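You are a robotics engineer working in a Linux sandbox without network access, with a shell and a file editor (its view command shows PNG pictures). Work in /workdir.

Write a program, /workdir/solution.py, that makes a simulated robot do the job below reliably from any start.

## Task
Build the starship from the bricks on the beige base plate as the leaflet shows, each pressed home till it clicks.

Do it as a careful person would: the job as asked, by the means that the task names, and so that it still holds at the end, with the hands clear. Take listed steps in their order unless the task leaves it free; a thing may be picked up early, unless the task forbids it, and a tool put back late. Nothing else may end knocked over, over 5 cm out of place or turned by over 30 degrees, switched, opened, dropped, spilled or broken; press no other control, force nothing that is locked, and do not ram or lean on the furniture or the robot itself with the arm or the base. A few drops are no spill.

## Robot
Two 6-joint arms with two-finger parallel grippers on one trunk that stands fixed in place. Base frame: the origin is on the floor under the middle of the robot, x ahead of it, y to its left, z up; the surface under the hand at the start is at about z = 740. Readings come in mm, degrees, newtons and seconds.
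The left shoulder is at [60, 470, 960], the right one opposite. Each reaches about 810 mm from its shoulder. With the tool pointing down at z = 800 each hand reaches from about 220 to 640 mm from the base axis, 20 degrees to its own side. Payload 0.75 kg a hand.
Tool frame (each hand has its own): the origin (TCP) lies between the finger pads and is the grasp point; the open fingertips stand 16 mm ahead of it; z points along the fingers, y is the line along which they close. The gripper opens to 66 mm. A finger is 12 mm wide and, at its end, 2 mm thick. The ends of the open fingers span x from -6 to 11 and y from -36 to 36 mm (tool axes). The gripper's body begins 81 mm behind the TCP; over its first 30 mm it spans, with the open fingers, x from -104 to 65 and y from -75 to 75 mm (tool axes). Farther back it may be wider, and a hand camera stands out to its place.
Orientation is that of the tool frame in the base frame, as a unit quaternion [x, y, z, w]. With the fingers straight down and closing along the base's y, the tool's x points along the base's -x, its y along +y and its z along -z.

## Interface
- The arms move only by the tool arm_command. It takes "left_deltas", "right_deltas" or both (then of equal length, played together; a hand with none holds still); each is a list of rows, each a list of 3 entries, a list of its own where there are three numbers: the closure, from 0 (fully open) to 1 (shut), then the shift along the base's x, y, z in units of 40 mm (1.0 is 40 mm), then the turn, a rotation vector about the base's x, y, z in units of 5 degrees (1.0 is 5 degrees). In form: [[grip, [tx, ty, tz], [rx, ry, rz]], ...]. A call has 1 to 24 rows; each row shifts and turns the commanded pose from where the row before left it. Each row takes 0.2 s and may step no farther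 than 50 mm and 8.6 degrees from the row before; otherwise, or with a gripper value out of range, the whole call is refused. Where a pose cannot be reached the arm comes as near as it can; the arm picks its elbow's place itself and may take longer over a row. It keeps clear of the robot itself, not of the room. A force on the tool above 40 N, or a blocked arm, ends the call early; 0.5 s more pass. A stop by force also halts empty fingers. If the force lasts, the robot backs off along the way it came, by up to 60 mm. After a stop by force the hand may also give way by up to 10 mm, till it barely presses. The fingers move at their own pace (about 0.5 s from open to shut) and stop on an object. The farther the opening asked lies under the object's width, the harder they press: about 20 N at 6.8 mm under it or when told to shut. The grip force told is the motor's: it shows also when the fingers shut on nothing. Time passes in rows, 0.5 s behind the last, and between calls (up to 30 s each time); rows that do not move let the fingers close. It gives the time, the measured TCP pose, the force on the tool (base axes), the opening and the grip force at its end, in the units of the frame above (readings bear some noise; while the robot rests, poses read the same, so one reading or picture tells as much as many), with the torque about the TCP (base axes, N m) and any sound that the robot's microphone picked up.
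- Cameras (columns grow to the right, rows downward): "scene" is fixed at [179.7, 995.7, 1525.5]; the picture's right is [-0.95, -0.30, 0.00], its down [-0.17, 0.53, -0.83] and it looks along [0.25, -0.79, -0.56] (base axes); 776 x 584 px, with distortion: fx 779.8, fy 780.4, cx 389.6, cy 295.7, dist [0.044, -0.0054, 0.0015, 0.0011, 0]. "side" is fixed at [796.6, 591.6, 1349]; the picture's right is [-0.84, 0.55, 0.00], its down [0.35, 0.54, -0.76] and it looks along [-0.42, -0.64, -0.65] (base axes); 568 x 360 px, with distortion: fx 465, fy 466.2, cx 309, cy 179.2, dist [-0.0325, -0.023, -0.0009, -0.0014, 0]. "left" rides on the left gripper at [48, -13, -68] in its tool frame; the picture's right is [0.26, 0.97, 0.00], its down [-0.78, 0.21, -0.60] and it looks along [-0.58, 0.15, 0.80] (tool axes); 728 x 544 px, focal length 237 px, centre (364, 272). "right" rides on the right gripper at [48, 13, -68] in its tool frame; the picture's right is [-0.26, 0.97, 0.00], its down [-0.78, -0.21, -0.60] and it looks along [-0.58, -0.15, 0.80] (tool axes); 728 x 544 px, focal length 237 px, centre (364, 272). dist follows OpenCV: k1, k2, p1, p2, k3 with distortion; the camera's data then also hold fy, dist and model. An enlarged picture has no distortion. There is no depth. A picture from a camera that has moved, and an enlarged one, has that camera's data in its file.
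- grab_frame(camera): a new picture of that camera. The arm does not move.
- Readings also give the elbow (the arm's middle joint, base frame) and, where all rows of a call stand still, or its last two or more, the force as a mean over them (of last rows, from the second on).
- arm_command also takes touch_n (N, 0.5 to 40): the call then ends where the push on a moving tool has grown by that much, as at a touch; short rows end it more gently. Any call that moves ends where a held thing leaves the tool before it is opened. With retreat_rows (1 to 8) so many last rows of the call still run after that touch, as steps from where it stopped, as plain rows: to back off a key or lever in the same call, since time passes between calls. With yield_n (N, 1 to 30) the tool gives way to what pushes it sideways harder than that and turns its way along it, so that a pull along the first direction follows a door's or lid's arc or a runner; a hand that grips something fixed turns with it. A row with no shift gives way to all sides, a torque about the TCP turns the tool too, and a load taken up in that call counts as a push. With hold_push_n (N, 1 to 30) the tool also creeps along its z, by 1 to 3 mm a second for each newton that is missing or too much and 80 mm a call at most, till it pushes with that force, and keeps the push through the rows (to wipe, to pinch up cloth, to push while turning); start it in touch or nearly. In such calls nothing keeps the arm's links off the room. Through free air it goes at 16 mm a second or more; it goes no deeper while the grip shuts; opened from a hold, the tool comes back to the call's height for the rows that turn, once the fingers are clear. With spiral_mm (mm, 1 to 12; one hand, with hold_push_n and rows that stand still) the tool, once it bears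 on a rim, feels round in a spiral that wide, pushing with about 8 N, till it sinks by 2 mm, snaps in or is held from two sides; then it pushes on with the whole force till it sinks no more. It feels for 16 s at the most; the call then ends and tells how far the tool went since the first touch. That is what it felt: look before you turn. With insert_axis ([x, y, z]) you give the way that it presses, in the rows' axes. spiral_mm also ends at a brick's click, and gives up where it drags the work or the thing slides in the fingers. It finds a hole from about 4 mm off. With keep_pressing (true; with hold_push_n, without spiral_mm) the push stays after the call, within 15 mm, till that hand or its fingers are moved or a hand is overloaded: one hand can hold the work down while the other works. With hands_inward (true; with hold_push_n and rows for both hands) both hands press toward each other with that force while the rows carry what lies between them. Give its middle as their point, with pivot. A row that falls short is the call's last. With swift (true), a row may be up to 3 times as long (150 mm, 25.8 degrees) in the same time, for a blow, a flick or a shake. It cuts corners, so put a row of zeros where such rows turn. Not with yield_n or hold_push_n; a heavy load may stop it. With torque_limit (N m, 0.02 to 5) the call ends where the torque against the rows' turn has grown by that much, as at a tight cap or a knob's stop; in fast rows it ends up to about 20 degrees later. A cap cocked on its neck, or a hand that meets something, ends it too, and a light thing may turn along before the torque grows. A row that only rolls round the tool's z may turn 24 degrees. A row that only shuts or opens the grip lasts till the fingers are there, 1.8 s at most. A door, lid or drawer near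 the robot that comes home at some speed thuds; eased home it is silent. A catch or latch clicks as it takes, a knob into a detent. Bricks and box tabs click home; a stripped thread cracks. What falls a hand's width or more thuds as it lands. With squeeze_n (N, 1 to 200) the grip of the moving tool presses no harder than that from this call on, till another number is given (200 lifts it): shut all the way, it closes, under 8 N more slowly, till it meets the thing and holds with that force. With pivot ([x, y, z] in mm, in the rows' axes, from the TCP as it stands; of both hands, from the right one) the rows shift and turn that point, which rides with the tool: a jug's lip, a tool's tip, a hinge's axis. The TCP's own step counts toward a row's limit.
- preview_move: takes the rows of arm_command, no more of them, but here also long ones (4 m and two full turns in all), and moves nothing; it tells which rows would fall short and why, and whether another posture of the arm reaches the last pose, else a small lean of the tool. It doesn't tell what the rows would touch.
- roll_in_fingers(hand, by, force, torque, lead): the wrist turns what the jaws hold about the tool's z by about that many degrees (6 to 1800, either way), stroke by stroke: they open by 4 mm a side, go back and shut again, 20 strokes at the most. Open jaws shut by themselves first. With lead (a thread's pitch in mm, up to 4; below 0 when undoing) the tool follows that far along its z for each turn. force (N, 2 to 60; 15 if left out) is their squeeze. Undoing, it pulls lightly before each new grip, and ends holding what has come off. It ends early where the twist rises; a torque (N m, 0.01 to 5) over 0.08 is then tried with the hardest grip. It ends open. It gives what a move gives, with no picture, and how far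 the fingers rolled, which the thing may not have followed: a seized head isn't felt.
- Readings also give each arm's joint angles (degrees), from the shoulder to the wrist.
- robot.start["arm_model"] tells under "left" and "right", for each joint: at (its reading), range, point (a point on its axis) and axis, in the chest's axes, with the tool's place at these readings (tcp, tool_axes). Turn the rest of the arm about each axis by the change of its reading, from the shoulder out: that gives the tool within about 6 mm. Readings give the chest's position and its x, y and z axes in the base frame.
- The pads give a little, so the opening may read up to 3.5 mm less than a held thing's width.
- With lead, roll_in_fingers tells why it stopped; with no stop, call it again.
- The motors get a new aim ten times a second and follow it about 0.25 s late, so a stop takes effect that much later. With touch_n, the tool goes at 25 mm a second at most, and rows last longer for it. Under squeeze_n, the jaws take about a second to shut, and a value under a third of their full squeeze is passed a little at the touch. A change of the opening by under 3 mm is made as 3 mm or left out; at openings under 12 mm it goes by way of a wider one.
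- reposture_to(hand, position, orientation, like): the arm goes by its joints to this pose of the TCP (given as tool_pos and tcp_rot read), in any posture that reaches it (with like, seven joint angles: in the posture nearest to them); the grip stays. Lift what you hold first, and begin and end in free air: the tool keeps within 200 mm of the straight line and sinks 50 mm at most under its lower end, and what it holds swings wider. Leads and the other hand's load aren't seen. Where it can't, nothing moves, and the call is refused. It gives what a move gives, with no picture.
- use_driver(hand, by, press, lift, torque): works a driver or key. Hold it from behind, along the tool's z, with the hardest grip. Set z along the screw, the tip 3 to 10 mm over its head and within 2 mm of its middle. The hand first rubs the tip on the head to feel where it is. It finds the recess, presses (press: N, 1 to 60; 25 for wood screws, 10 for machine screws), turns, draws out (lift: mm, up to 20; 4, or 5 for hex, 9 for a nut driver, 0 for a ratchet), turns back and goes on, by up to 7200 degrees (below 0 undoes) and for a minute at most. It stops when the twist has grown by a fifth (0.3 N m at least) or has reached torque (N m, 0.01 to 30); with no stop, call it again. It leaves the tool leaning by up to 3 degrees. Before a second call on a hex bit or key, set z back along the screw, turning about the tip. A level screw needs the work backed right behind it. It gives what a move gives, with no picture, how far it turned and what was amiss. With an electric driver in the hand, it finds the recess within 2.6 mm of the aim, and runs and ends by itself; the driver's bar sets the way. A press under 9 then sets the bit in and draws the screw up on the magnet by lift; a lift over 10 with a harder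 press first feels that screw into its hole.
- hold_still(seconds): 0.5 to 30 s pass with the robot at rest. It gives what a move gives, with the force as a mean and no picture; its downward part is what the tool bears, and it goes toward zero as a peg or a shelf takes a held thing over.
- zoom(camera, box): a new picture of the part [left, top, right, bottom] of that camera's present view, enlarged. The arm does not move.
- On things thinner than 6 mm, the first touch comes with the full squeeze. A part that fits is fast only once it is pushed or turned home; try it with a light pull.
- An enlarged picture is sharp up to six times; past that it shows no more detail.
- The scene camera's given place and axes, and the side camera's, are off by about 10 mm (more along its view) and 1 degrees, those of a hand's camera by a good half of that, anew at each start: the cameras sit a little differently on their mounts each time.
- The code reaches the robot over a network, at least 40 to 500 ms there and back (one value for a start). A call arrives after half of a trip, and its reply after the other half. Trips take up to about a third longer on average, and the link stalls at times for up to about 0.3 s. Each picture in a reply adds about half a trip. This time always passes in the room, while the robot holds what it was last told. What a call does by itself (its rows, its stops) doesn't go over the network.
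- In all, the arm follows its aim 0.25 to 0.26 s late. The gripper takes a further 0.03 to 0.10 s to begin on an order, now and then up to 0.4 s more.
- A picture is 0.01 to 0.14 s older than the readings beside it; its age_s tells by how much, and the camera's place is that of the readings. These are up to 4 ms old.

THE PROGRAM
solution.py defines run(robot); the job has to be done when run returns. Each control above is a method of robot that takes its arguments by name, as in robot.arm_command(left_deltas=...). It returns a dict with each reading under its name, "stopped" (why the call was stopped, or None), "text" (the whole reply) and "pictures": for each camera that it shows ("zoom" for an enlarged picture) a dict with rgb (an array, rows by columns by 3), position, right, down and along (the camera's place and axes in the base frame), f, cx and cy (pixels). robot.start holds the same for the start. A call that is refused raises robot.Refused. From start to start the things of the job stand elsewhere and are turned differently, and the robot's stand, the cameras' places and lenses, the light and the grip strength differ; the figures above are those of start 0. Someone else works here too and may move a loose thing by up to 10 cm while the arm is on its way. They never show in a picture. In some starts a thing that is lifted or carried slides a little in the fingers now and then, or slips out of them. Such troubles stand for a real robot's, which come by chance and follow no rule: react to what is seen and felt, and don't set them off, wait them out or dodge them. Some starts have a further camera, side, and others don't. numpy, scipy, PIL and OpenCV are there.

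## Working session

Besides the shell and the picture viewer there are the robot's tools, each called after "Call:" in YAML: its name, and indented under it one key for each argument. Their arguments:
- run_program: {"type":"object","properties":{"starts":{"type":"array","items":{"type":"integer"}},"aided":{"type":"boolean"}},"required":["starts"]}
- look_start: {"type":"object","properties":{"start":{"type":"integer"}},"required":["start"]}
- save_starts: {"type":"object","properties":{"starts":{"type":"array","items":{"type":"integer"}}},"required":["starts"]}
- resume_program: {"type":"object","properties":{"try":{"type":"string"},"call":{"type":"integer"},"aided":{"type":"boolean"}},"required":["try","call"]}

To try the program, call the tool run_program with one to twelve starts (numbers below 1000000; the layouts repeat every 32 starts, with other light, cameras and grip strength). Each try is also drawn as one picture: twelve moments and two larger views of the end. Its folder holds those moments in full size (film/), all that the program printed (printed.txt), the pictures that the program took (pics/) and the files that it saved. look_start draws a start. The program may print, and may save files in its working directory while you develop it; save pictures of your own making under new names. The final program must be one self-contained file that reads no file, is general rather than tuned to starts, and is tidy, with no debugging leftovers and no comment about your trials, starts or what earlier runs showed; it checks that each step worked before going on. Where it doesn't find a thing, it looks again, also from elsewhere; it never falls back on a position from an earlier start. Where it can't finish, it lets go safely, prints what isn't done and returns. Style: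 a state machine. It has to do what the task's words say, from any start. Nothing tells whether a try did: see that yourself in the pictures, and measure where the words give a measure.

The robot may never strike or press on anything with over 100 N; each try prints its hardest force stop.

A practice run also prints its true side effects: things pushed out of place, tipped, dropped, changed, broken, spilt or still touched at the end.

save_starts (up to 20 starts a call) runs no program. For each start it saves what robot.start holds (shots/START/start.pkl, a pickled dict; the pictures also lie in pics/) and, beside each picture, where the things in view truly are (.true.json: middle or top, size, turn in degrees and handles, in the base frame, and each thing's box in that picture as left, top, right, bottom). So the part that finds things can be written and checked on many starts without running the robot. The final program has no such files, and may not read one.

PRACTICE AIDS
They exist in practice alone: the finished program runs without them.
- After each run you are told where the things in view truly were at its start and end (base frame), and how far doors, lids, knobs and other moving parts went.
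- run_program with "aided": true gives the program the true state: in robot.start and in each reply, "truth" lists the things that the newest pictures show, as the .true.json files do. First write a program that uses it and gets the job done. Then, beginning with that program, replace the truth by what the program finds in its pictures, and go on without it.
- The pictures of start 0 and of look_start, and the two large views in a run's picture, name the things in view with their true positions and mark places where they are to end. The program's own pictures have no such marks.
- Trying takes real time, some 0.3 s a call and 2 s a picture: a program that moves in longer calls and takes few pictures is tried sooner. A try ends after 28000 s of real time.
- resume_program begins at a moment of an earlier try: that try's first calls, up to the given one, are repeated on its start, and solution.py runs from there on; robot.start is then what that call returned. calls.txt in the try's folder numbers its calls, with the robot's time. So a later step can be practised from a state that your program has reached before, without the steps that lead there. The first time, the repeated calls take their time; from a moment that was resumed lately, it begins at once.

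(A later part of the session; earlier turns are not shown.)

```bash
cd /workdir; wc -l src/*.py; cat src/a_base.py; cat src/d_arm.py
```

```text
    91 src/a_base.py
   156 src/b_shapes.py
   259 src/c_picture.py
   378 src/d_arm.py
   235 src/e_finding.py
   368 src/f_chart.py
   283 src/g_plan.py
   605 src/h_build.py
  2375 total
import functools
import itertools
from collections import Counter
from dataclasses import dataclass, field

import cv2
import numpy as np
from scipy.optimize import least_squares
from scipy.spatial import ConvexHull
from scipy.spatial.transform import Rotation

# ---------------------------------------------------------------------------
# Poses (4 x 4 matrices, mm) and angles (degrees)
# ---------------------------------------------------------------------------

X, Y, Z = np.eye(3)


def unit(v):
    v = np.asarray(v, float)
    return v / np.maximum(np.linalg.norm(v, axis=-1, keepdims=True), 1e-9)


def dot(a, b):
    return (a * b).sum(-1)


def turn(vector):
    """Rotation matrix of a rotation vector in degrees."""
    return cv2.Rodrigues(np.radians(np.asarray(vector, float)))[0]


def turn_of(rotation):
    """Rotation vector, in degrees, of a rotation matrix."""
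    return Rotation.from_matrix(rotation).as_rotvec(degrees=True)


def pose(rotation=None, place=(0, 0, 0)):
    result = np.eye(4)
    if rotation is not None:
        result[:3, :3] = rotation
    result[:3, 3] = place
    return result


def inverse(p):
    return pose(p[:3, :3].T, -p[:3, :3].T @ p[:3, 3])


def apply(p, points):
    return np.asarray(points, float) @ p[:3, :3].T + p[:3, 3]


def nudged(p, step):
    """The pose shifted by step[:3] and turned about its own origin by step[3:], in the outer axes."""
    return pose(turn(step[3:]) @ p[:3, :3], p[:3, 3] + step[:3])


def shifted(p, shift):
    return pose(p[:3, :3], p[:3, 3] + shift)


def difference(a, b):
    """The step that nudges pose b onto pose a."""
    return np.r_[a[:3, 3] - b[:3, 3], turn_of(a[:3, :3] @ b[:3, :3].T)]


def heading_of(v):
    return np.degrees(np.arctan2(v[1], v[0]))


def angle_between(a, b):
    return np.degrees(np.arccos(np.clip(unit(a) @ unit(b), -1, 1)))


def wrap(angle):
    return (angle + 180) % 360 - 180


def turn_onto(a, b):
    """The smallest rotation that takes direction a to direction b."""
    axis = np.cross(a, b)
    if np.linalg.norm(axis) < 1e-9:
        axis = np.cross(a, X if abs(unit(a)[0]) < 0.9 else Y)
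    return turn(unit(axis) * angle_between(a, b))


def tool_rotation(heading, tilt=0.0):
    """Fingers down and tilted toward the heading, closing across it."""
    return turn(Z * heading) @ turn(-Y * tilt) @ np.diag([-1.0, 1.0, -1.0])


# ---------------------------------------------------------------------------
# The arms
# ---------------------------------------------------------------------------

FULL_OPENING = 66.0
TIP = 16.0                  # the fingers end this far ahead of the TCP
TIP_X = (-2.17, 7.82)       # and span this part of the tool's x
TIP_CORNERS = np.array([[x, 0, TIP] for x in TIP_X])
TIPS = TIP_CORNERS.mean(0)
MAX_STRETCH = 590.0         # from shoulder to wrist
STIFFNESS = np.array([1.6, 4.6, 4.0, 0.6, 1.5, 0.5])        # of each joint, N m a degree
JITTER = np.array([0.09, 0.17, 0.22, 0.13, 0.22, 0.2])      # degrees by which a joint that moves misses
DRIFT = np.array([0.03, 0.02, 0.1, 0.07, 0.15, 0.1])        # and by which one that should stand moves


def finger_corners(opening, side, length=38.0):
    """The wedge at the end of one finger, in the tool frame: four corners at the tip, then four farther back."""
    return np.array([(x, side * (opening / 2 + y), TIP - back)
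                     for back in (0.0, length)
                     for x in (TIP_X[0] - 0.358 * back, TIP_X[1] + 0.195 * back)
                     for y in (0.099 * back, 1.61 + 0.45 * back)])


def finger_outline(opening, side):
    """A finger with those of its edges that the hand camera sees."""
    corners = finger_corners(opening, side)
    finger = Solid(corners)
    finger.rows = []
    for a, b, part in ((0, 2, 1.0), (2, 3, 1.0), (0, 4, 1.0), (3, 7, 1.0), (2, 6, 0.6)):
        finger.add_line(corners[a], corners[a] + part * (corners[b] - corners[a]), X, X)
    finger.gather()
    return finger


def hand_points():
    """Points on the underside of the shut hand, in the tool frame, and which way each moves as it opens."""
    rows = []
    for side, back in itertools.product((-1, 1), (0, 2, 4, 6.5, 9, 12, 16, 21, 27, 34, 42, 52, 65, 80)):
        corners = finger_corners(0.0, side, back)[4:]
        rows += [(*point, side) for point in np.linspace(corners[:2], corners[2:], 5).reshape(-1, 3)]
    body = itertools.product(np.linspace(-104, 65, 7), np.linspace(-75, 75, 7), [-81])
    camera = itertools.product([66], np.linspace(-38, 38, 7), [-55])
    spur = itertools.product([-135], np.linspace(-30, 30, 5), [-100, -140])
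    rows += [(*point, 0) for point in (*body, *camera, *spur)]
    return np.array(rows)[:, :3], np.array(rows)[:, 3]


HAND, HAND_OPENS = hand_points()


def excess(value, free, limit):
    """A cost that is 0 up to 'free', grows to 1 at the limit, and is endless beyond it."""
    share = np.maximum((value - free) / (limit - free), 0)
    return np.where(share > 1, np.inf, share ** 2)


class Dropped(Exception):
    """The fingers have lost what they held."""


class Chain:
    """The kinematics of one arm."""
    MOVING = [0, 1, 3, 4, 5, 6]

    def __init__(self, start, side):
        model, chest = start["arm_model"][side], pose(np.transpose(start["chest axes"]), start["chest position"])
        self.rest, self.range = (np.array(model[key])[self.MOVING] for key in ("at", "range"))
        self.points = apply(chest, model["point"])[self.MOVING]
        self.axes = unit(np.array(model["axis"])[self.MOVING] @ chest[:3, :3].T)
        self.home = chest @ pose(Rotation.from_matrix(np.transpose(model["tool_axes"])).as_matrix(), model["tcp"])
        self.shoulder = self.points[1]
        self.wrist = apply(inverse(self.home), self.points[4])
        self.upper, self.fore = np.linalg.norm(self.points[[2, 4]] - self.points[[1, 2]], axis=1)
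        self.home_bends = self.bends(self.home)[0]
        self.senses = np.sign([self.bends(self.tool(self.rest + step))[0] - self.home_bends for step in np.eye(6)]).diagonal()

    def forward(self, joints):
        """The tool's pose, and its step (mm, degrees) for a degree of each joint."""
        moved, axes, points = np.eye(4), [], []
        for axis, point, angle in zip(self.axes, self.points, joints - self.rest):
            axes.append(moved[:3, :3] @ axis)
            points.append(apply(moved, point))
            rotation = turn(axis * angle)
            moved = moved @ pose(rotation, point - rotation @ point)
        tool = moved @ self.home
        return tool, np.c_[np.radians(np.cross(axes, tool[:3, 3] - points)), axes].T

    def tool(self, joints):
        return self.forward(joints)[0]

    def solve(self, target, seed=None):
        """Joint angles for a pose of the tool."""
        joints = self.joints_of(self.bends(target)[0]) if seed is None else np.array(seed, float)
        for _ in range(30):
            tool, rates = self.forward(joints)
            error = difference(target, tool)
            if np.abs(error).max() < 1e-3:
                break
            step = np.linalg.solve(rates.T @ rates + 1e-4 * np.eye(6), rates.T @ error)
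            joints += step * min(1.0, 15 / np.abs(step).max())
        return joints

    def joints_of(self, bends):
        return self.rest + self.senses * (bends - self.home_bends)

    def bends(self, tools):
        """For poses of the tool: the six angles of the arm's posture, and the distance from shoulder to wrist."""
        reach = tools[..., :3, :3] @ self.wrist + tools[..., :3, 3] - self.shoulder
        stretch, out, left = np.linalg.norm(reach, axis=-1), unit(reach), unit(np.cross(Z, reach))
        at_shoulder, at_wrist = (np.arccos(((a * a + stretch ** 2 - b * b) / (2 * a * stretch)).clip(-1, 0.99))
                                 for a, b in ((self.upper, self.fore), (self.fore, self.upper)))
        forearm = np.cos(at_wrist)[..., None] * out - np.sin(at_wrist)[..., None] * np.cross(out, left)
        hinge = unit(np.cross(forearm, tools[..., :3, 2]))
        angles = (np.arctan2(out[..., 1], out[..., 0]), np.arcsin(out[..., 2]) + at_shoulder, at_shoulder + at_wrist,
                  np.arctan2(dot(hinge, np.cross(forearm, left)), dot(hinge, left)),
                  np.arccos(dot(forearm, tools[..., :3, 2]).clip(-1, 1)),
                  np.arctan2(dot(hinge, tools[..., :3, 0]), dot(hinge, tools[..., :3, 1])))
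        return np.degrees(np.stack(angles, -1)), stretch

    def strain(self, tools):
        """For poses of the tool: how awkward each is for the arm; endless where it is out of reach."""
        angles, stretch = self.bends(tools)
        twist, bend, roll = np.abs(np.moveaxis(angles[..., 3:], -1, 0))
        beyond = (np.abs(self.joints_of(angles) - self.range.mean(1)) - np.ptp(self.range, axis=1) / 2).max(-1)
        return (2.5 * excess(stretch, 550, MAX_STRETCH) + 4 * excess(-stretch, -330, -190) + 4 * excess(beyond, -20, -6)
                + 4 * excess(twist, 25, 105) + 4 * excess(-bend, -35, -15) + 3 * excess(roll, 30, 150))

    def bearing(self, point):
        return heading_of(point[:2] - self.shoulder[:2])


class Slack:
    """How far each joint trails its aim: a sag, and a band of friction to either side of it."""
    PRIOR = np.array([[0, -1.1, -0.6, 0, 0, 0], [0.1, 0.85, 0.35, 0.15, 0.2, 0.15]]).T

    def __init__(self):
        self.state = self.PRIOR.copy()
        self.spread = np.array([np.diag([s * s, 0.1 * s * s]) for s in self.state[:, 1]])

    def lead(self, directions):
        return self.state[:, 0] + self.state[:, 1] * directions

    def learn(self, directions, trail, travel):
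        """Takes in how far the joints trail after they were asked to go in these directions."""
        self.spread[:, 0, 0] += self.PRIOR[:, 1] ** 2 * min(0.002 + 0.003 * travel, 0.2)
        for k in np.flatnonzero(directions):
            row = np.array([1.0, directions[k]])
            gain = self.spread[k] @ row / (row @ self.spread[k] @ row + JITTER[k] ** 2)
            self.state[k] += gain * np.clip(trail[k] - row @ self.state[k], -0.7, 0.7)
            self.spread[k] -= np.outer(gain, row @ self.spread[k])
        self.state[:, 1] = self.state[:, 1].clip(0.3 * self.PRIOR[:, 1], 2 * self.PRIOR[:, 1])


def camera_pose(data):
    axes = np.transpose([data["right"], data["down"], data["along"]])
    return pose(Rotation.from_matrix(axes).as_matrix(), data["position"])


class Arm:
    """One arm with its hand and camera. Poses are true ones: the readings, corrected by the calibration."""

    def __init__(self, robot, side, sounds):
        self.robot, self.side, self.sounds = robot, side, sounds
        self.sign = 1 if side == "left" else -1
        self.chain, self.slack = Chain(robot.start, side), Slack()
        self.offsets, self.grip, self.loaded = np.zeros(6), 0.0, False
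        self.note(robot.start)
        self.aim = self.joints.copy()
        lens = robot.start["pictures"][side]
        self.told_mount = inverse(self.chain.tool(self.joints)) @ camera_pose(lens)
        self.mount = self.told_mount.copy()
        self.lens = Picture(lens["rgb"], lens["f"], (lens["cx"], lens["cy"]), None)

    def note(self, reply):
        """Takes over the readings of a reply."""
        self.reply = reply
        joints = np.array(self.reading("joint angles"))[Chain.MOVING]
        tool, rates = self.chain.forward(joints)
        told = pose(Rotation.from_quat(self.reading("tcp_rot")).as_matrix(), self.reading("tool_pos"))
        self.joints = joints + np.linalg.solve(rates.T @ rates + np.eye(6), rates.T @ difference(told, tool))
        self.opening = self.reading("grip_width")
        self.sounds.update({sound: str(reply.get("heard")).count(sound) for sound in ("click", "pop")})

    def reading(self, name):
        return self.reply[f"{self.side}_{name}"]

    @property
    def tool(self):
        return self.chain.tool(self.joints + self.offsets)

    def joints_for(self, target, seed=None):
        return self.chain.solve(target, None if seed is None else seed + self.offsets) - self.offsets

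    def set_opening(self, opening):
        self.grip = float(np.clip(1 - opening / FULL_OPENING, 0, 1))

    def send(self, steps, **options):
        """Plays steps (mm, degrees) as rows. Tells whether all of them ran."""
        rows = [[self.grip, (step[:3] / 40).tolist(), (step[3:] / 5).tolist()] for step in np.array(steps, float)]
        for first in range(0, len(rows), 24):
            self.note(self.robot.arm_command(**{f"{self.side}_deltas": rows[first:first + 24]}, **options))
            if self.reply["stopped"]:
                self.aim = self.joints + self.slack.lead(0)
            if self.loaded and self.opening < 5:
                self.loaded = False
                raise Dropped
            if self.reply["stopped"]:
                return False
        return True

    def play(self, aims, pause=0, **options):
        """Leads the joints' aims through these angles, one row each."""
        tools = [self.chain.tool(aim) for aim in (self.aim, *aims)]
        steps = []
        for a, b in zip(tools, tools[1:]):
            step = difference(b, a)
            count = int(max(np.linalg.norm(step[:3]) / 48, np.linalg.norm(step[3:]) / 8.4)) + 1
            steps += [step / count] * count
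        self.aim = aims[-1]
        return self.send(steps + [np.zeros(6)] * pause, **options)

    def follow(self, path, learn=True, pause=2, **options):
        """Takes the joints along a path, with each aim leading by its joint's slack."""
        start = self.joints
        directions = np.sign(np.diff([start, *path], axis=0).round(2))
        done = self.play(path + self.slack.lead(directions), pause, **options)
        if done and learn:
            self.slack.learn(directions[-1], self.aim - self.joints, np.abs(self.joints - start)[1:5].sum())
        return done

    def glide(self, target, **options):
        return self.glide_through([target], **options)

    def glide_through(self, targets, stride=20.0, **options):
        """Goes straight from one target to the next."""
        path = [self.joints]
        for start, target in zip([self.tool, *targets], targets):
            step = difference(target, start)
            count = int(max(np.linalg.norm(step[:3]) / stride, np.linalg.norm(step[3:]) / 6)) + 1
            for k in range(1, count + 1):
                path.append(self.joints_for(nudged(start, step * k / count), path[-1]))
        return self.follow(np.array(path[1:]), **options)

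    def travel(self, target, ceiling, load=(), clearance=20.0):
        """Goes to the target up and over what lies between; ceiling gives the height of that at some places."""
        start, last = self.tool, self.joints_for(target)
        step = difference(target, start)
        count = int(max(np.linalg.norm(step[:3]) / (28 if self.loaded else 40), np.abs(last - self.joints).max() / 7)) + 2
        points, path = np.vstack([HAND, *load]), []
        heights = np.linspace(*(apply(end, TIPS)[2] for end in (start, target)), count + 1)
        for joints, height in zip(np.linspace(self.joints, last, count + 1), heights):
            tool = self.chain.tool(joints + self.offsets)
            at = apply(tool, points)
            lift = max(height - apply(tool, TIPS)[2], (ceiling(at) + clearance - at[:, 2]).max())
            path.append(self.joints_for(shifted(tool, Z * lift), joints))
        return self.follow(np.array([path[0], *path, path[-1], last]))

    def rates_at(self, point):
        """The step of a point of the tool (given in the tool frame) for a degree of each joint."""
        tool, rates = self.chain.forward(self.joints + self.offsets)
        rates[:3] += np.radians(np.cross(rates[3:].T, tool[:3, :3] @ point)).T
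        return rates

    def miss(self, target, point):
        """The step that is left for that point to the target."""
        return difference(target @ pose(None, point), self.tool @ pose(None, point))

    def trim(self, target, point, tolerances, **options):
        """One small correction, by those joints whose move gains more than their jitter costs."""
        rates, error = self.rates_at(point) / np.c_[tolerances], self.miss(target, point) / tolerances
        best = np.inf, None
        for chosen in itertools.product((False, True), repeat=6):
            used = rates * chosen
            change = np.linalg.solve(used.T @ used + 0.05 * np.eye(6), used.T @ error)
            cost = np.square(error - used @ change).sum() + np.square(rates * np.where(chosen, JITTER, DRIFT)).sum()
            if any(chosen) and cost < best[0]:
                best = cost, change
        return self.follow(np.array([self.joints + best[1]]), pause=1, **options)

    def settle(self, target, point, tolerances, rounds=8, **options):
        """Corrects the pose till the point is within the tolerances (mm and degrees, base axes)."""
        for _ in range(rounds):
            if np.linalg.norm(self.miss(target, point) / tolerances) < 1:
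                return True
            if not self.trim(target, point, tolerances, **options):
                break
        return np.linalg.norm(self.miss(target, point) / tolerances) < 1

    def loading(self, force, point):
        """By how much the aims have to lead for a point of the tool to bear down with that force (N)."""
        return -force * np.degrees(self.rates_at(point)[2]) / 1000 / STIFFNESS

    def push(self, force, point, rows=1, pause=2):
        """Bears down with the point on what it touches."""
        aim = self.joints + self.slack.lead(0) + self.loading(force, point)
        return self.play(np.linspace(self.aim, aim, rows + 1)[1:], pause)

    def slide(self, point, shift):
        """Moves a point that rests on something a few mm sideways. The shoulder's turn and the wrist do that in
        short steps, while friction holds the weight of the arm; after each step the point is set down again."""
        change, down = np.zeros(6), np.sign(self.loading(1, point)) * (0, 1, 0, 0, 0, 0)
        change[[0, 4]] = np.linalg.solve(self.rates_at(point)[:2, [0, 4]], shift[:2])
        count, aims = int(np.linalg.norm(shift) / 1.8) + 1, []
        for share in np.arange(1, count + 1) / count:
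            aim = self.joints + share * change + self.slack.lead(np.sign(change))
            aims += [aim - 0.25 * down] * 3 + [aim + down * self.slack.state[:, 1] + self.loading(1.5, point)] * 2
        return self.play(np.array(aims), 1)

    def turn_about(self, point, turns):
        """Turns about the point through these rotation vectors, bearing down as before."""
        start, aims = self.chain.tool(self.aim) @ pose(None, point), [self.aim]
        for vector in turns:
            aims.append(self.chain.solve(nudged(start, np.r_[0, 0, 0, vector]) @ pose(None, -point), aims[-1]))
        return self.play(np.array(aims[1:]))

    def wiggle(self, point, swing, rest=0):
        """Turns to and fro about the point by a rotation vector, and ends turned by another."""
        return self.turn_about(point, np.outer((0.6, 1, 0, -1, -0.6, 0.2, 0, 0), swing) + rest)

    def swing(self, target):
        """Goes to the target by the joints, through free air."""
        joints = self.joints_for(target)
        aim = joints + self.slack.lead(np.sign(joints - self.joints))
        self.slack.learn(np.zeros(6), None, np.abs(joints - self.joints)[1:5].sum())
        tool = self.chain.tool(aim)
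        try:
            self.note(self.robot.reposture_to(
                hand=self.side, position=tool[:3, 3].tolist(),
                orientation=Rotation.from_matrix(tool[:3, :3]).as_quat().tolist(), like=np.insert(aim, 2, 0.0).tolist()))
            self.aim = aim
        except self.robot.Refused:
            self.glide(target)

    def move_fingers(self, opening, **options):
        self.set_opening(opening)
        return self.send([np.zeros(6)] * 2, **options)

    def look(self, points):
        """An enlarged picture of the part of the hand camera's view that holds the points."""
        self.lens.camera = self.tool @ self.mount
        size = self.lens.size
        pixels = self.lens.project(points).clip(0, size)
        part = np.clip((np.ptp(pixels, axis=0) / size).max(), 1 / 6, 1)
        corner = np.clip((pixels.min(0) + pixels.max(0) - part * size) / 2, 0, size * (1 - part))
        return self.zoom([*corner, *(corner + part * size)])

    def zoom(self, box):
        reply = self.robot.zoom(camera=self.side, box=[int(b) for b in box])
        data = reply["pictures"]["zoom"]
        self.note({**self.reply, "heard": None, **reply})
        picture = Picture(brightened(data["rgb"]), data["f"], (data["cx"] - 0.5, data["cy"] - 0.5), self.tool @ self.mount)
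        return picture.without([apply(self.tool, finger_corners(self.opening, side, 65.0)) for side in (-1, 1)], 0.5)

    def fingers(self, margin=0.5):
        """The fingers, as things that block the view."""
        return [(Solid(finger_corners(self.opening, side, 45.0), spacing=99), self.tool, margin) for side in (-1, 1)]

    def calibrate_camera(self):
        """Finds the camera's true place on the hand from a picture of the fingers. Tells whether it did."""
        self.move_fingers(48.0)
        picture = self.look(apply(self.tool, box_corners((-15, -42, -8), (25, 42, 30))))
        picture = Picture(picture.rgb, picture.focal, picture.centre, self.told_mount)
        parts = [(finger_outline(self.opening, side), np.eye(4)) for side in (-1, 1)]
        points, tangents, weights, _, _ = visible_edges(picture, parts, np.eye(4))
        near_tip = points[:, 2] > 0
        maps, guesses = EdgeMaps(picture, 5, 150), []
        middle, sight = np.array([3.0, 0, 10]), unit([3.0, 0, 10] - picture.eye)
        for depth in np.arange(-21, 22, 3.0):
            score, shift = maps.best_shift(points[near_tip] + depth * sight, tangents[near_tip], weights[near_tip])
            sideways = picture.camera[:3, :2] @ shift / picture.scale_at(middle + depth * sight)
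            guesses.append((score, pose(None, depth * sight + sideways)))
        guesses.sort(key=lambda guess: -guess[0])
        fit = max((fit_pose(picture, parts, guess, [8] * 3 + [0.6] * 3, [2.5, 2, 1.5, 1, 0.7, 0.5, 0.4],
                            prior=np.eye(4)) for _, guess in guesses[:4]), key=lambda fit: fit.score)
        if fit.share > 0.7:
            self.mount = inverse(fit.pose) @ self.told_mount
        return fit.share > 0.7
```

```bash
cd /workdir; cat src/g_plan.py; cat dev/body1.py; cat dev/exp17.py
```

```text
# ---------------------------------------------------------------------------
# Choosing grips, and places to put a brick down. All choices are rated by costs.
# ---------------------------------------------------------------------------

TILTS = np.arange(-35, 51, 5)
GRIP_HEIGHT = 3.8           # of the fingertips above the bottom of a brick that is to be pressed on
RELEASE_OPENING, TAMP_OPENING = 24.0, 6.4
SET_DOWN, FLIP, TOUCHING, HOPELESS = 7.0, 14.0, 20.0, 100.0
LEAN = np.array([9.0, 7.0])         # the roll and pitch with which a brick comes down on one corner
CORNERS = np.array([(1, 1), (1, -1), (-1, 1), (-1, -1)])


def pivot_of(shape, corner):
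    """The point of a brick's underside about which it leans toward a corner."""
    return np.r_[corner * (shape.high[:2] - 3), -HEIGHT / 2]


def leaning(shape, corner, share=1.0):
    """The pose of a brick that leans toward a corner, in the frame of the upright one."""
    rotation, pivot = turn(share * np.r_[LEAN * corner[::-1] * (-1, 1), 0]), pivot_of(shape, corner)
    return pose(rotation, pivot - rotation @ pivot)


def tips_pose(tilt):
    """The tool at heading 0, with the lowest corner of its tips at z = 0 and the pads' hold over the origin."""
    rotation = tool_rotation(0, tilt)
    tips = TIP_CORNERS @ rotation.T
    return pose(rotation, [0.09 * tilt - tips[:, 0].mean(), 0, -tips[:, 2].min()])


TIPS_POSES = np.array([tips_pose(tilt) for tilt in TILTS])


def tilt_cost(tools):
    tilt = np.degrees(np.arccos((-tools[..., 2, 2]).clip(-1, 1)))
    return 0.04 * tilt + 0.0013 * tilt ** 2


def likeness(tools, tool):
    """From 1 for poses that are turned like the tool to 0 for quite different ones."""
    return np.exp(4 * (dot(tools[:, :3, :3], tool[:3, :3]).sum(1) - 3))


def yawed(angles):
    return np.array([pose(turn(Z * angle)) for angle in angles])


def closing_axes(shape, down):
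    """The axes along which a resting brick can be taken, each with its cost."""
    if shape.form == "round" and abs(down[2]) > 0.9:
        return [(turn(Z * angle) @ Y, 0.0) for angle in range(0, 180, 15)]
    if shape.form == "round":
        return [(unit(np.cross(down, Z)), 0.0), (Z, 2.0)]
    axes = [(Y, 0.0), (Z, 2.0)] + [(X, float(shape.length > 2))] * (shape.form == "box")
    return [(axis, cost) for axis, cost in axes if abs(axis @ down) < 0.1]


@functools.lru_cache(64)
def grips_on(shape, down):
    """Ways to take a resting brick: the tool's pose in the brick's frame once it is held, the same while
    the open fingers come down (they may stand askew, and then turn the brick), the opening and a cost."""
    down, rows = np.array(down), []
    for (axis, cost), sign in itertools.product(closing_axes(shape, down), (1, -1)):
        frame = np.c_[np.cross(down, sign * axis), sign * axis, -down]
        low, high = (shape.extremes @ frame).min(0), (shape.extremes @ frame).max(0)
        middle = (np.r_[shape.studs.mean(0), 0] if axis is Z else shape.middle) @ frame
        base = pose(frame, frame @ (middle[0], (low[1] + high[1]) / 2, low[2]))
        heights = (2.2, GRIP_HEIGHT) if high[2] - low[2] < 13 else ((high[2] - low[2]) / 2 - 3.5,)
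        offsets = [d for d in (0, 2, -2, 4.5, -4.5, 9, -9) if abs(d) < (high[0] - low[0]) / 2 - 3.5]
        twists = (0,) if shape.form == "round" or high[1] - low[1] > 20 else (0, 15, -15, 30, -30, 45, -45)
        for height, offset, twist in itertools.product(heights, offsets, twists):
            held, askew = (base @ pose(turn(Z * angle), (offset, 0, height)) @ TIPS_POSES for angle in (0, twist))
            opening = (high[1] - low[1]) / np.cos(np.radians(twist)) + 10 * np.tan(np.radians(abs(twist))) + 9
            extra = cost + 0.15 * abs(offset) + 0.14 * abs(twist) + 0.004 * twist ** 2 + (height < 3)
            rows.append((held, askew, np.full(len(TILTS), opening), np.full(len(TILTS), extra)))
    return [np.concatenate(column) for column in zip(*rows)]


def flips_left(shape, downs):
    """How many times a brick that rests this way has to be turned over till it stands upright."""
    x, y, z = np.moveaxis(downs, -1, 0)
    if shape.form == "slope":
        return np.select([z < -0.9, x < -0.9, (x > 0.3) & (np.abs(y) < 0.5)], [0, 1, 1.4], 2)
    return np.select([z < -0.9, z < 0.5], [0, 1 + 0.1 * (shape.length - 2) * np.abs(x)], 2)


def tipping(shape, grips):
    """For grips (rotations) and each of the TILTS at which the brick may be let go: the flips that are left,
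    and the cost of that with the fall that the brick takes."""
    tilts = np.arange(TILTS[0] - 10, TILTS[-1] + 11, 5)
    downs = np.einsum("gij,tj->gti", grips, [tool_rotation(0, tilt).T @ -Z for tilt in tilts])
    rested = roll_out(shape, downs)
    flips = flips_left(shape, rested)
    risk = np.lib.stride_tricks.sliding_window_view(flips, 5, axis=1) @ [0.15, 0.25, 0.2, 0.25, 0.15]
    fall = np.degrees(np.arccos(dot(downs, rested).clip(-1, 1)))[:, 2:-2]
    return flips[:, 2:-2], FLIP * np.maximum(risk, flips[:, 2:-2]) + 0.1 * np.maximum(fall - 3, 0)


def bearing_points(shape):
    """Where the fingertips can press on a brick's top, the middle first, and the normal of the surface there."""
    middle, reach = -2.7 * (shape.name == "2x2 slope"), 4.7 * (shape.length - 2)
    planes = shape.outer[shape.outer[:, 2] > 0.05]
    for x in dict.fromkeys((middle, middle - reach, middle + reach)):
        heights = -(planes[:, 3] + planes[:, 0] * x) / planes[:, 2]
        yield np.r_[x, 0, heights.min()], planes[heights.argmin(), :3]


def with_room(costs, relief, tools, openings, keep):
    """The costs with what the hand's want of room adds; all but the best few are dropped."""
    chosen = np.argsort(costs)[:keep]
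    chosen = chosen[costs[chosen] < HOPELESS]
    result = np.full(len(costs), np.inf)
    if len(chosen):
        result[chosen] = costs[chosen] + relief.costs(tools[chosen], np.broadcast_to(openings, len(costs))[chosen])
    return result


@dataclass
class Plan:
    """How a brick is taken, and for which part (None if it is only in the way)."""
    arm: Arm
    brick: Brick
    part: Part
    held: np.ndarray
    askew: np.ndarray
    opening: float
    cost: float
    cramped: bool


class Planner:
    def __init__(self, scene, arms):
        self.scene, self.arms = scene, arms
        self.failed = []        # tool poses at which the part that is due hasn't gone on

    def plate_cost(self, plate):
        """How awkward the parts that are still to come are to reach with the plate at this pose."""
        cells = np.array([plate @ shifted(part.cell, Z * (GRIP_HEIGHT - HEIGHT / 2))
                          for part in LEAFLET if part not in self.scene.built])
        tools = cells[:, None] @ (yawed((0, 180))[:, None] @ TIPS_POSES[TILTS <= 45]).reshape(-1, 4, 4)
        costs = np.min([arm.chain.strain(tools) for arm in self.arms], axis=0) + 3 * tilt_cost(tools)
        return (costs.min(1).clip(max=TOUCHING) ** 2).mean() ** 0.5

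    def lay_out(self):
        """The best of the plate's four turns, and a pose close to that where the arms reach all parts well."""
        start, options = levelled(self.scene.plate), []
        relief = Relief(self.scene.ground, start[:3, 3], self.scene.solids())
        rim = PLATE.points[~PLATE.detail] * (1.05, 1.05, 0)
        shifts = [np.zeros(3)] + [turn(Z * direction) @ X * length for direction in range(0, 360, 45) for length in (12, 24)]
        for shift, yaw in itertools.product(shifts, (0, 8, -8, 15, -15)):
            moved = nudged(start, np.r_[shift, 0, 0, yaw])
            in_the_way = np.abs(relief.gaps(apply(moved, rim), relief.heights) - PLATE_THICKNESS).max() > 2
            effort = 0.04 * np.linalg.norm(shift) + 0.06 * abs(yaw) + (0.7 + 3 * in_the_way) * bool(yaw or shift.any())
            options += [(self.plate_cost(moved @ quarter) + effort, start @ quarter, moved @ quarter)
                        for quarter in yawed((0, 90, 180, 270))]
        return min(options, key=lambda option: option[0])[1:]

    def leanings(self, arm, grips, part, cell):
        """For each corner and grip, the tool's pose with the brick leaning on that corner, and its cost.
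        The low corner has to be at the far end from a part that the brick abuts."""
        leans = np.array([shifted(leaning(part.shape, corner), Z) for corner in CORNERS])
        tools = levelled(self.scene.plate) @ cell @ leans[:, None] @ grips
        blocked = CORNERS @ (self.scene.away_from_neighbour(part) @ cell[:3, :2]) < -0.5
        return tools, np.where(blocked[:, None], np.inf, arm.chain.strain(tools) + 0.5 * tilt_cost(tools))

    def low_corners(self, arm, held, part, cell):
        """The corners on which the held brick can come down, the best first."""
        tools, costs = (column[:, 0] for column in self.leanings(arm, inverse(held)[None], part, cell))
        costs = costs + self.scene.relief(tools[0, :3, 3]).costs(tools, arm.opening + 1.5)
        return [CORNERS[k] for k in np.argsort(costs) if costs[k] <= costs.min() + 4]

    def placing(self, arm, grips, part):
        """For each grip, the cost of pressing the part on with it, and the brick's pose on the plate."""
        shape, plate = part.shape, levelled(self.scene.plate)
        tips = grips[:, :3] @ np.c_[TIP_CORNERS, np.ones(2)].T
        tilt = np.degrees(np.arctan2(-grips[:, 2, 0], -grips[:, 2, 2]))
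        hold = tips.mean(2) + 0.09 * tilt[:, None] * np.cross(Z, grips[:, :3, 1]) - shape.middle
        quality = (np.square(tips[:, 2].min(1) + HEIGHT / 2 - GRIP_HEIGHT) + 0.15 * dot(hold[:, :2], hold[:, :2])
                   + np.square(grips[:, 2, 1] / 0.05) + np.square(grips[:, 0, 1] / 0.05) * (shape.symmetry < 4)
                   + 0.5 * np.maximum(-8 - tilt, 0))
        cells = part.cell @ yawed(range(0, 360, 360 // shape.symmetry))
        tools = (plate @ cells[:, None] @ grips).reshape(-1, 4, 4)
        leaned = np.concatenate([self.leanings(arm, grips, part, cell)[1].min(0) for cell in cells])
        costs = (np.tile(quality, len(cells)) + arm.chain.strain(tools) + 3 * tilt_cost(tools) + 0.4 * leaned
                 + sum(4 * likeness(tools, failed) for failed in self.failed))
        costs = with_room(costs, self.scene.relief(tools[0, :3, 3]), tools, RELEASE_OPENING, 500).reshape(len(cells), -1)
        return costs.min(0), cells[costs.argmin(0)]

    def tampings(self, arm, part, cell, others):
        """Ways to press with the fingertips on a part, and then on those of the others that lie bare: the tool's
        pose on the plate, the point of the tool that bears, and the forces."""
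        plate, own, rest = levelled(self.scene.plate), [], []
        relief = Relief(self.scene.ground, plate[:3, 3], [(part.shape, plate @ cell), *self.scene.solids()])
        others = sorted(others, key=lambda other: np.linalg.norm(other.cell[:3, 3] - cell[:3, 3]))
        for shape, where in [(part.shape, cell)] + [(other.shape, other.cell) for other in others]:
            yaws = yawed(range(0, 360, 90 if shape.symmetry == 4 else 180))
            turns = (yaws[:, None] @ TIPS_POSES[np.abs(TILTS) >= 10]).reshape(-1, 4, 4)
            for place, normal in bearing_points(shape):
                points = TIP_CORNERS[(normal @ turns[:, :3, :3] @ TIP_CORNERS.T).argmin(1)]
                turns[:, :3, 3] = place - np.einsum("nij,nj->ni", turns[:, :3, :3], points)
                tools = shifted(plate, Z * 2) @ where @ turns
                costs = (arm.chain.strain(tools) + tilt_cost(tools) + relief.costs(tools, TAMP_OPENING)
                         - 3 * likeness(tools, arm.tool))
                k = costs.argmin()
                if where is cell or costs[k] < TOUCHING:
                    (own if where is cell else rest).append((where @ turns[k], points[k]))
        return ([(*own[0], (24, 33))] + [(*way, (33, 46)) for way in own[1:] + own[:1]]
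                + [(*way, (24,)) for way in rest[:6]])

    def picking(self, brick, part, at_hand=None):
        """The best way to take a brick: to press it on at once, or to put it down in a better attitude."""
        shape = brick.shape
        held, askew, openings, extra = grips_on(shape, tuple(nearest_down(shape, -brick.pose[2, :3]).round(6)))
        tools, relief = brick.pose @ askew, self.scene.relief(brick.pose[:3, 3], brick)
        distinct, index = np.unique(held.round(4), axis=0, return_inverse=True)
        rotations, which = np.unique(distinct[:, :3, :3], axis=0, return_inverse=True)
        set_down = SET_DOWN + 4 * brick.moves + (tipping(shape, rotations)[1] + tilt_cost(TIPS_POSES)).min(1)[which.ravel()]
        extra = extra + sum(8 * likeness(tools, failed) for failed in brick.failed)
        if at_hand is not None:
            extra = extra + 2 * np.minimum(3 - dot(tools[:, :3, :3], at_hand.tool[:3, :3]).sum(1), 0.3) ** 0.5
        plans = []
        for arm in self.arms:
            after = set_down
            if part is not None:
                after = np.minimum(set_down + self.least_placing(part), self.placing(arm, distinct, part)[0])
            costs = extra + after[index.ravel()] + arm.chain.strain(tools) + tilt_cost(tools) + (at_hand not in (None, arm))
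            with_hand = with_room(costs, relief, tools, openings, 1200)
            k = with_hand.argmin()
            plans.append(Plan(arm, brick, part, held[k], askew[k], openings[k], with_hand[k],
                              with_hand[k] > costs[k] + TOUCHING))
        return min(plans, key=lambda plan: plan.cost)

    def good_grips(self, part):
        """For each arm, the best few grips with which it can press a part on, and their costs."""
        grips = np.unique(grips_on(part.shape, (0, 0, -1))[0].round(4), axis=0)
        for arm in self.arms:
            costs = self.placing(arm, grips, part)[0]
            order = np.argsort(costs)
            best = order[np.unique(grips[order, :3, :3].round(2), axis=0, return_index=True)[1]]
            best = best[costs[best] < min(costs.min() + 6, HOPELESS)]
            if len(best):
                yield arm, grips[best], costs[best]

    def least_placing(self, part):
        return min([costs.min() for _, _, costs in self.good_grips(part)], default=HOPELESS / 2)

    def outlook(self, part, places, yaws):
        """The cost of taking an upright brick from these places, at these yaws, and pressing it on."""
        result = np.full((len(places), len(yaws)), HOPELESS / 2)
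        for arm, grips, costs in self.good_grips(part):
            tools = np.tile(yawed(yaws)[:, None] @ grips, (len(places), 1, 1, 1, 1))
            tools[..., :3, 3] += places[:, None, None] + Z * HEIGHT / 2
            result = np.minimum(result, (costs + arm.chain.strain(tools) + tilt_cost(tools)).min(2))
        return result

    def setting_down(self, arm, brick, held, part):
        """The best way to put down a brick that sits in the hand like this: its cost and the tool's pose."""
        shape, yaws = brick.shape, np.arange(0, 360, 15)
        places, room = self.scene.free_spots()
        costs = (0.15 * np.maximum(shape.high[0] + 28 - room, 0) + 1000 * (room < shape.high[0] + 8)
                 + 0.004 * np.linalg.norm(places - arm.tool[:3, 3], axis=1) + 1.5 * (places[:, 2] < BOARD_Z)
                 + 0.006 * np.abs(places[:, 1]) + 1000 * (np.linalg.norm(places - arm.chain.shoulder, axis=1) > 720))
        chosen = np.argsort(costs)[:200]
        places, costs = places[chosen], costs[chosen]
        flips, tip_costs = (column[0] for column in tipping(shape, inverse(held)[None, :3, :3]))
        outlook = np.zeros((len(places), len(yaws))) if part is None else self.outlook(part, places, yaws)
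        tools, totals = [], []
        for k in np.argsort(tip_costs + tilt_cost(TIPS_POSES))[:4]:
            level = pose(tool_rotation(0, TILTS[k]))
            lowest = min(apply(level @ held, shape.extremes)[:, 2].min(), apply(level, HAND)[:, 2].min() - 1.2)
            tool = np.tile(yawed(yaws) @ shifted(level, -np.r_[(level @ held)[:2, 3], lowest]), (len(places), 1, 1, 1))
            tool[..., :3, 3] += places[:, None]
            rotation = (level @ held)[:3, :3]
            yaw = heading_of((turn_onto(rotation[:, 2], Z) @ rotation)[:, 0])
            later = outlook.min(1, keepdims=True) if flips[k] else np.roll(outlook, -round(yaw / 15), axis=1)
            tools.append(tool.reshape(-1, 4, 4))
            totals.append((costs[:, None] + later + tip_costs[k] + arm.chain.strain(tool) + tilt_cost(tool)).ravel())
        tools, totals = np.concatenate(tools), np.concatenate(totals)
        best = np.argsort(totals)[:30]
        totals = [totals[k] + self.scene.relief(tools[k, :3, 3]).costs(tools[k, None], arm.opening + 12)[0] for k in best]
        return SET_DOWN + 4 * brick.moves + min(totals), tools[best[np.argmin(totals)]]
from env import *
import re
out=pickle.load(open('/workdir/runs/031_start33/prev.pkl','rb'))
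print(Counter(re.sub(r'[\d.]+','#',' '.join(t.split('\n')[1:]))[:230] for s,T,t in out).most_common(8))
print(out[0][2]); print(out[1][2])

def run(robot):
    b = Builder(robot); B[0] = b; rng = np.random.default_rng(1); out = []
    for b.arm in b.arms: b.park()
    t0 = time.time()
    while len(out) < 520 and time.time() - t0 < 420:
        arm = b.arms[int(len(out) % 8 == 7)]; c = arm.chain
        T = pose(tool_rotation(rng.uniform(-180, 180), rng.uniform(0, 50)), (430, arm.sign * rng.uniform(-180, 420), rng.choice([760, 760, 790, 850, 930])))
        T = shifted(T, -X * (T[:3, :3] @ c.wrist)[0] * 0.7)
        if not np.isfinite(c.strain(T)): continue
        last = c.solve(T); tools = [c.tool(j) for j in np.linspace(arm.aim, last, 12)]
        steps = [difference(q, p) for p, q in zip(tools, tools[1:])] + [np.r_[-330, 0, 0, 0, 0, 0]]
        rows = [[0.0, (s[:3] / 40).tolist(), (s[3:] / 5).tolist()] for s in steps]
        r = robot.preview_move(**{arm.side + '_deltas': rows})
        if not out: log(list(r), r['text'])
        out.append((arm.side, T, r['text']))
    pickle.dump(out, open('prev.pkl', 'wb')); print(len(out))
```

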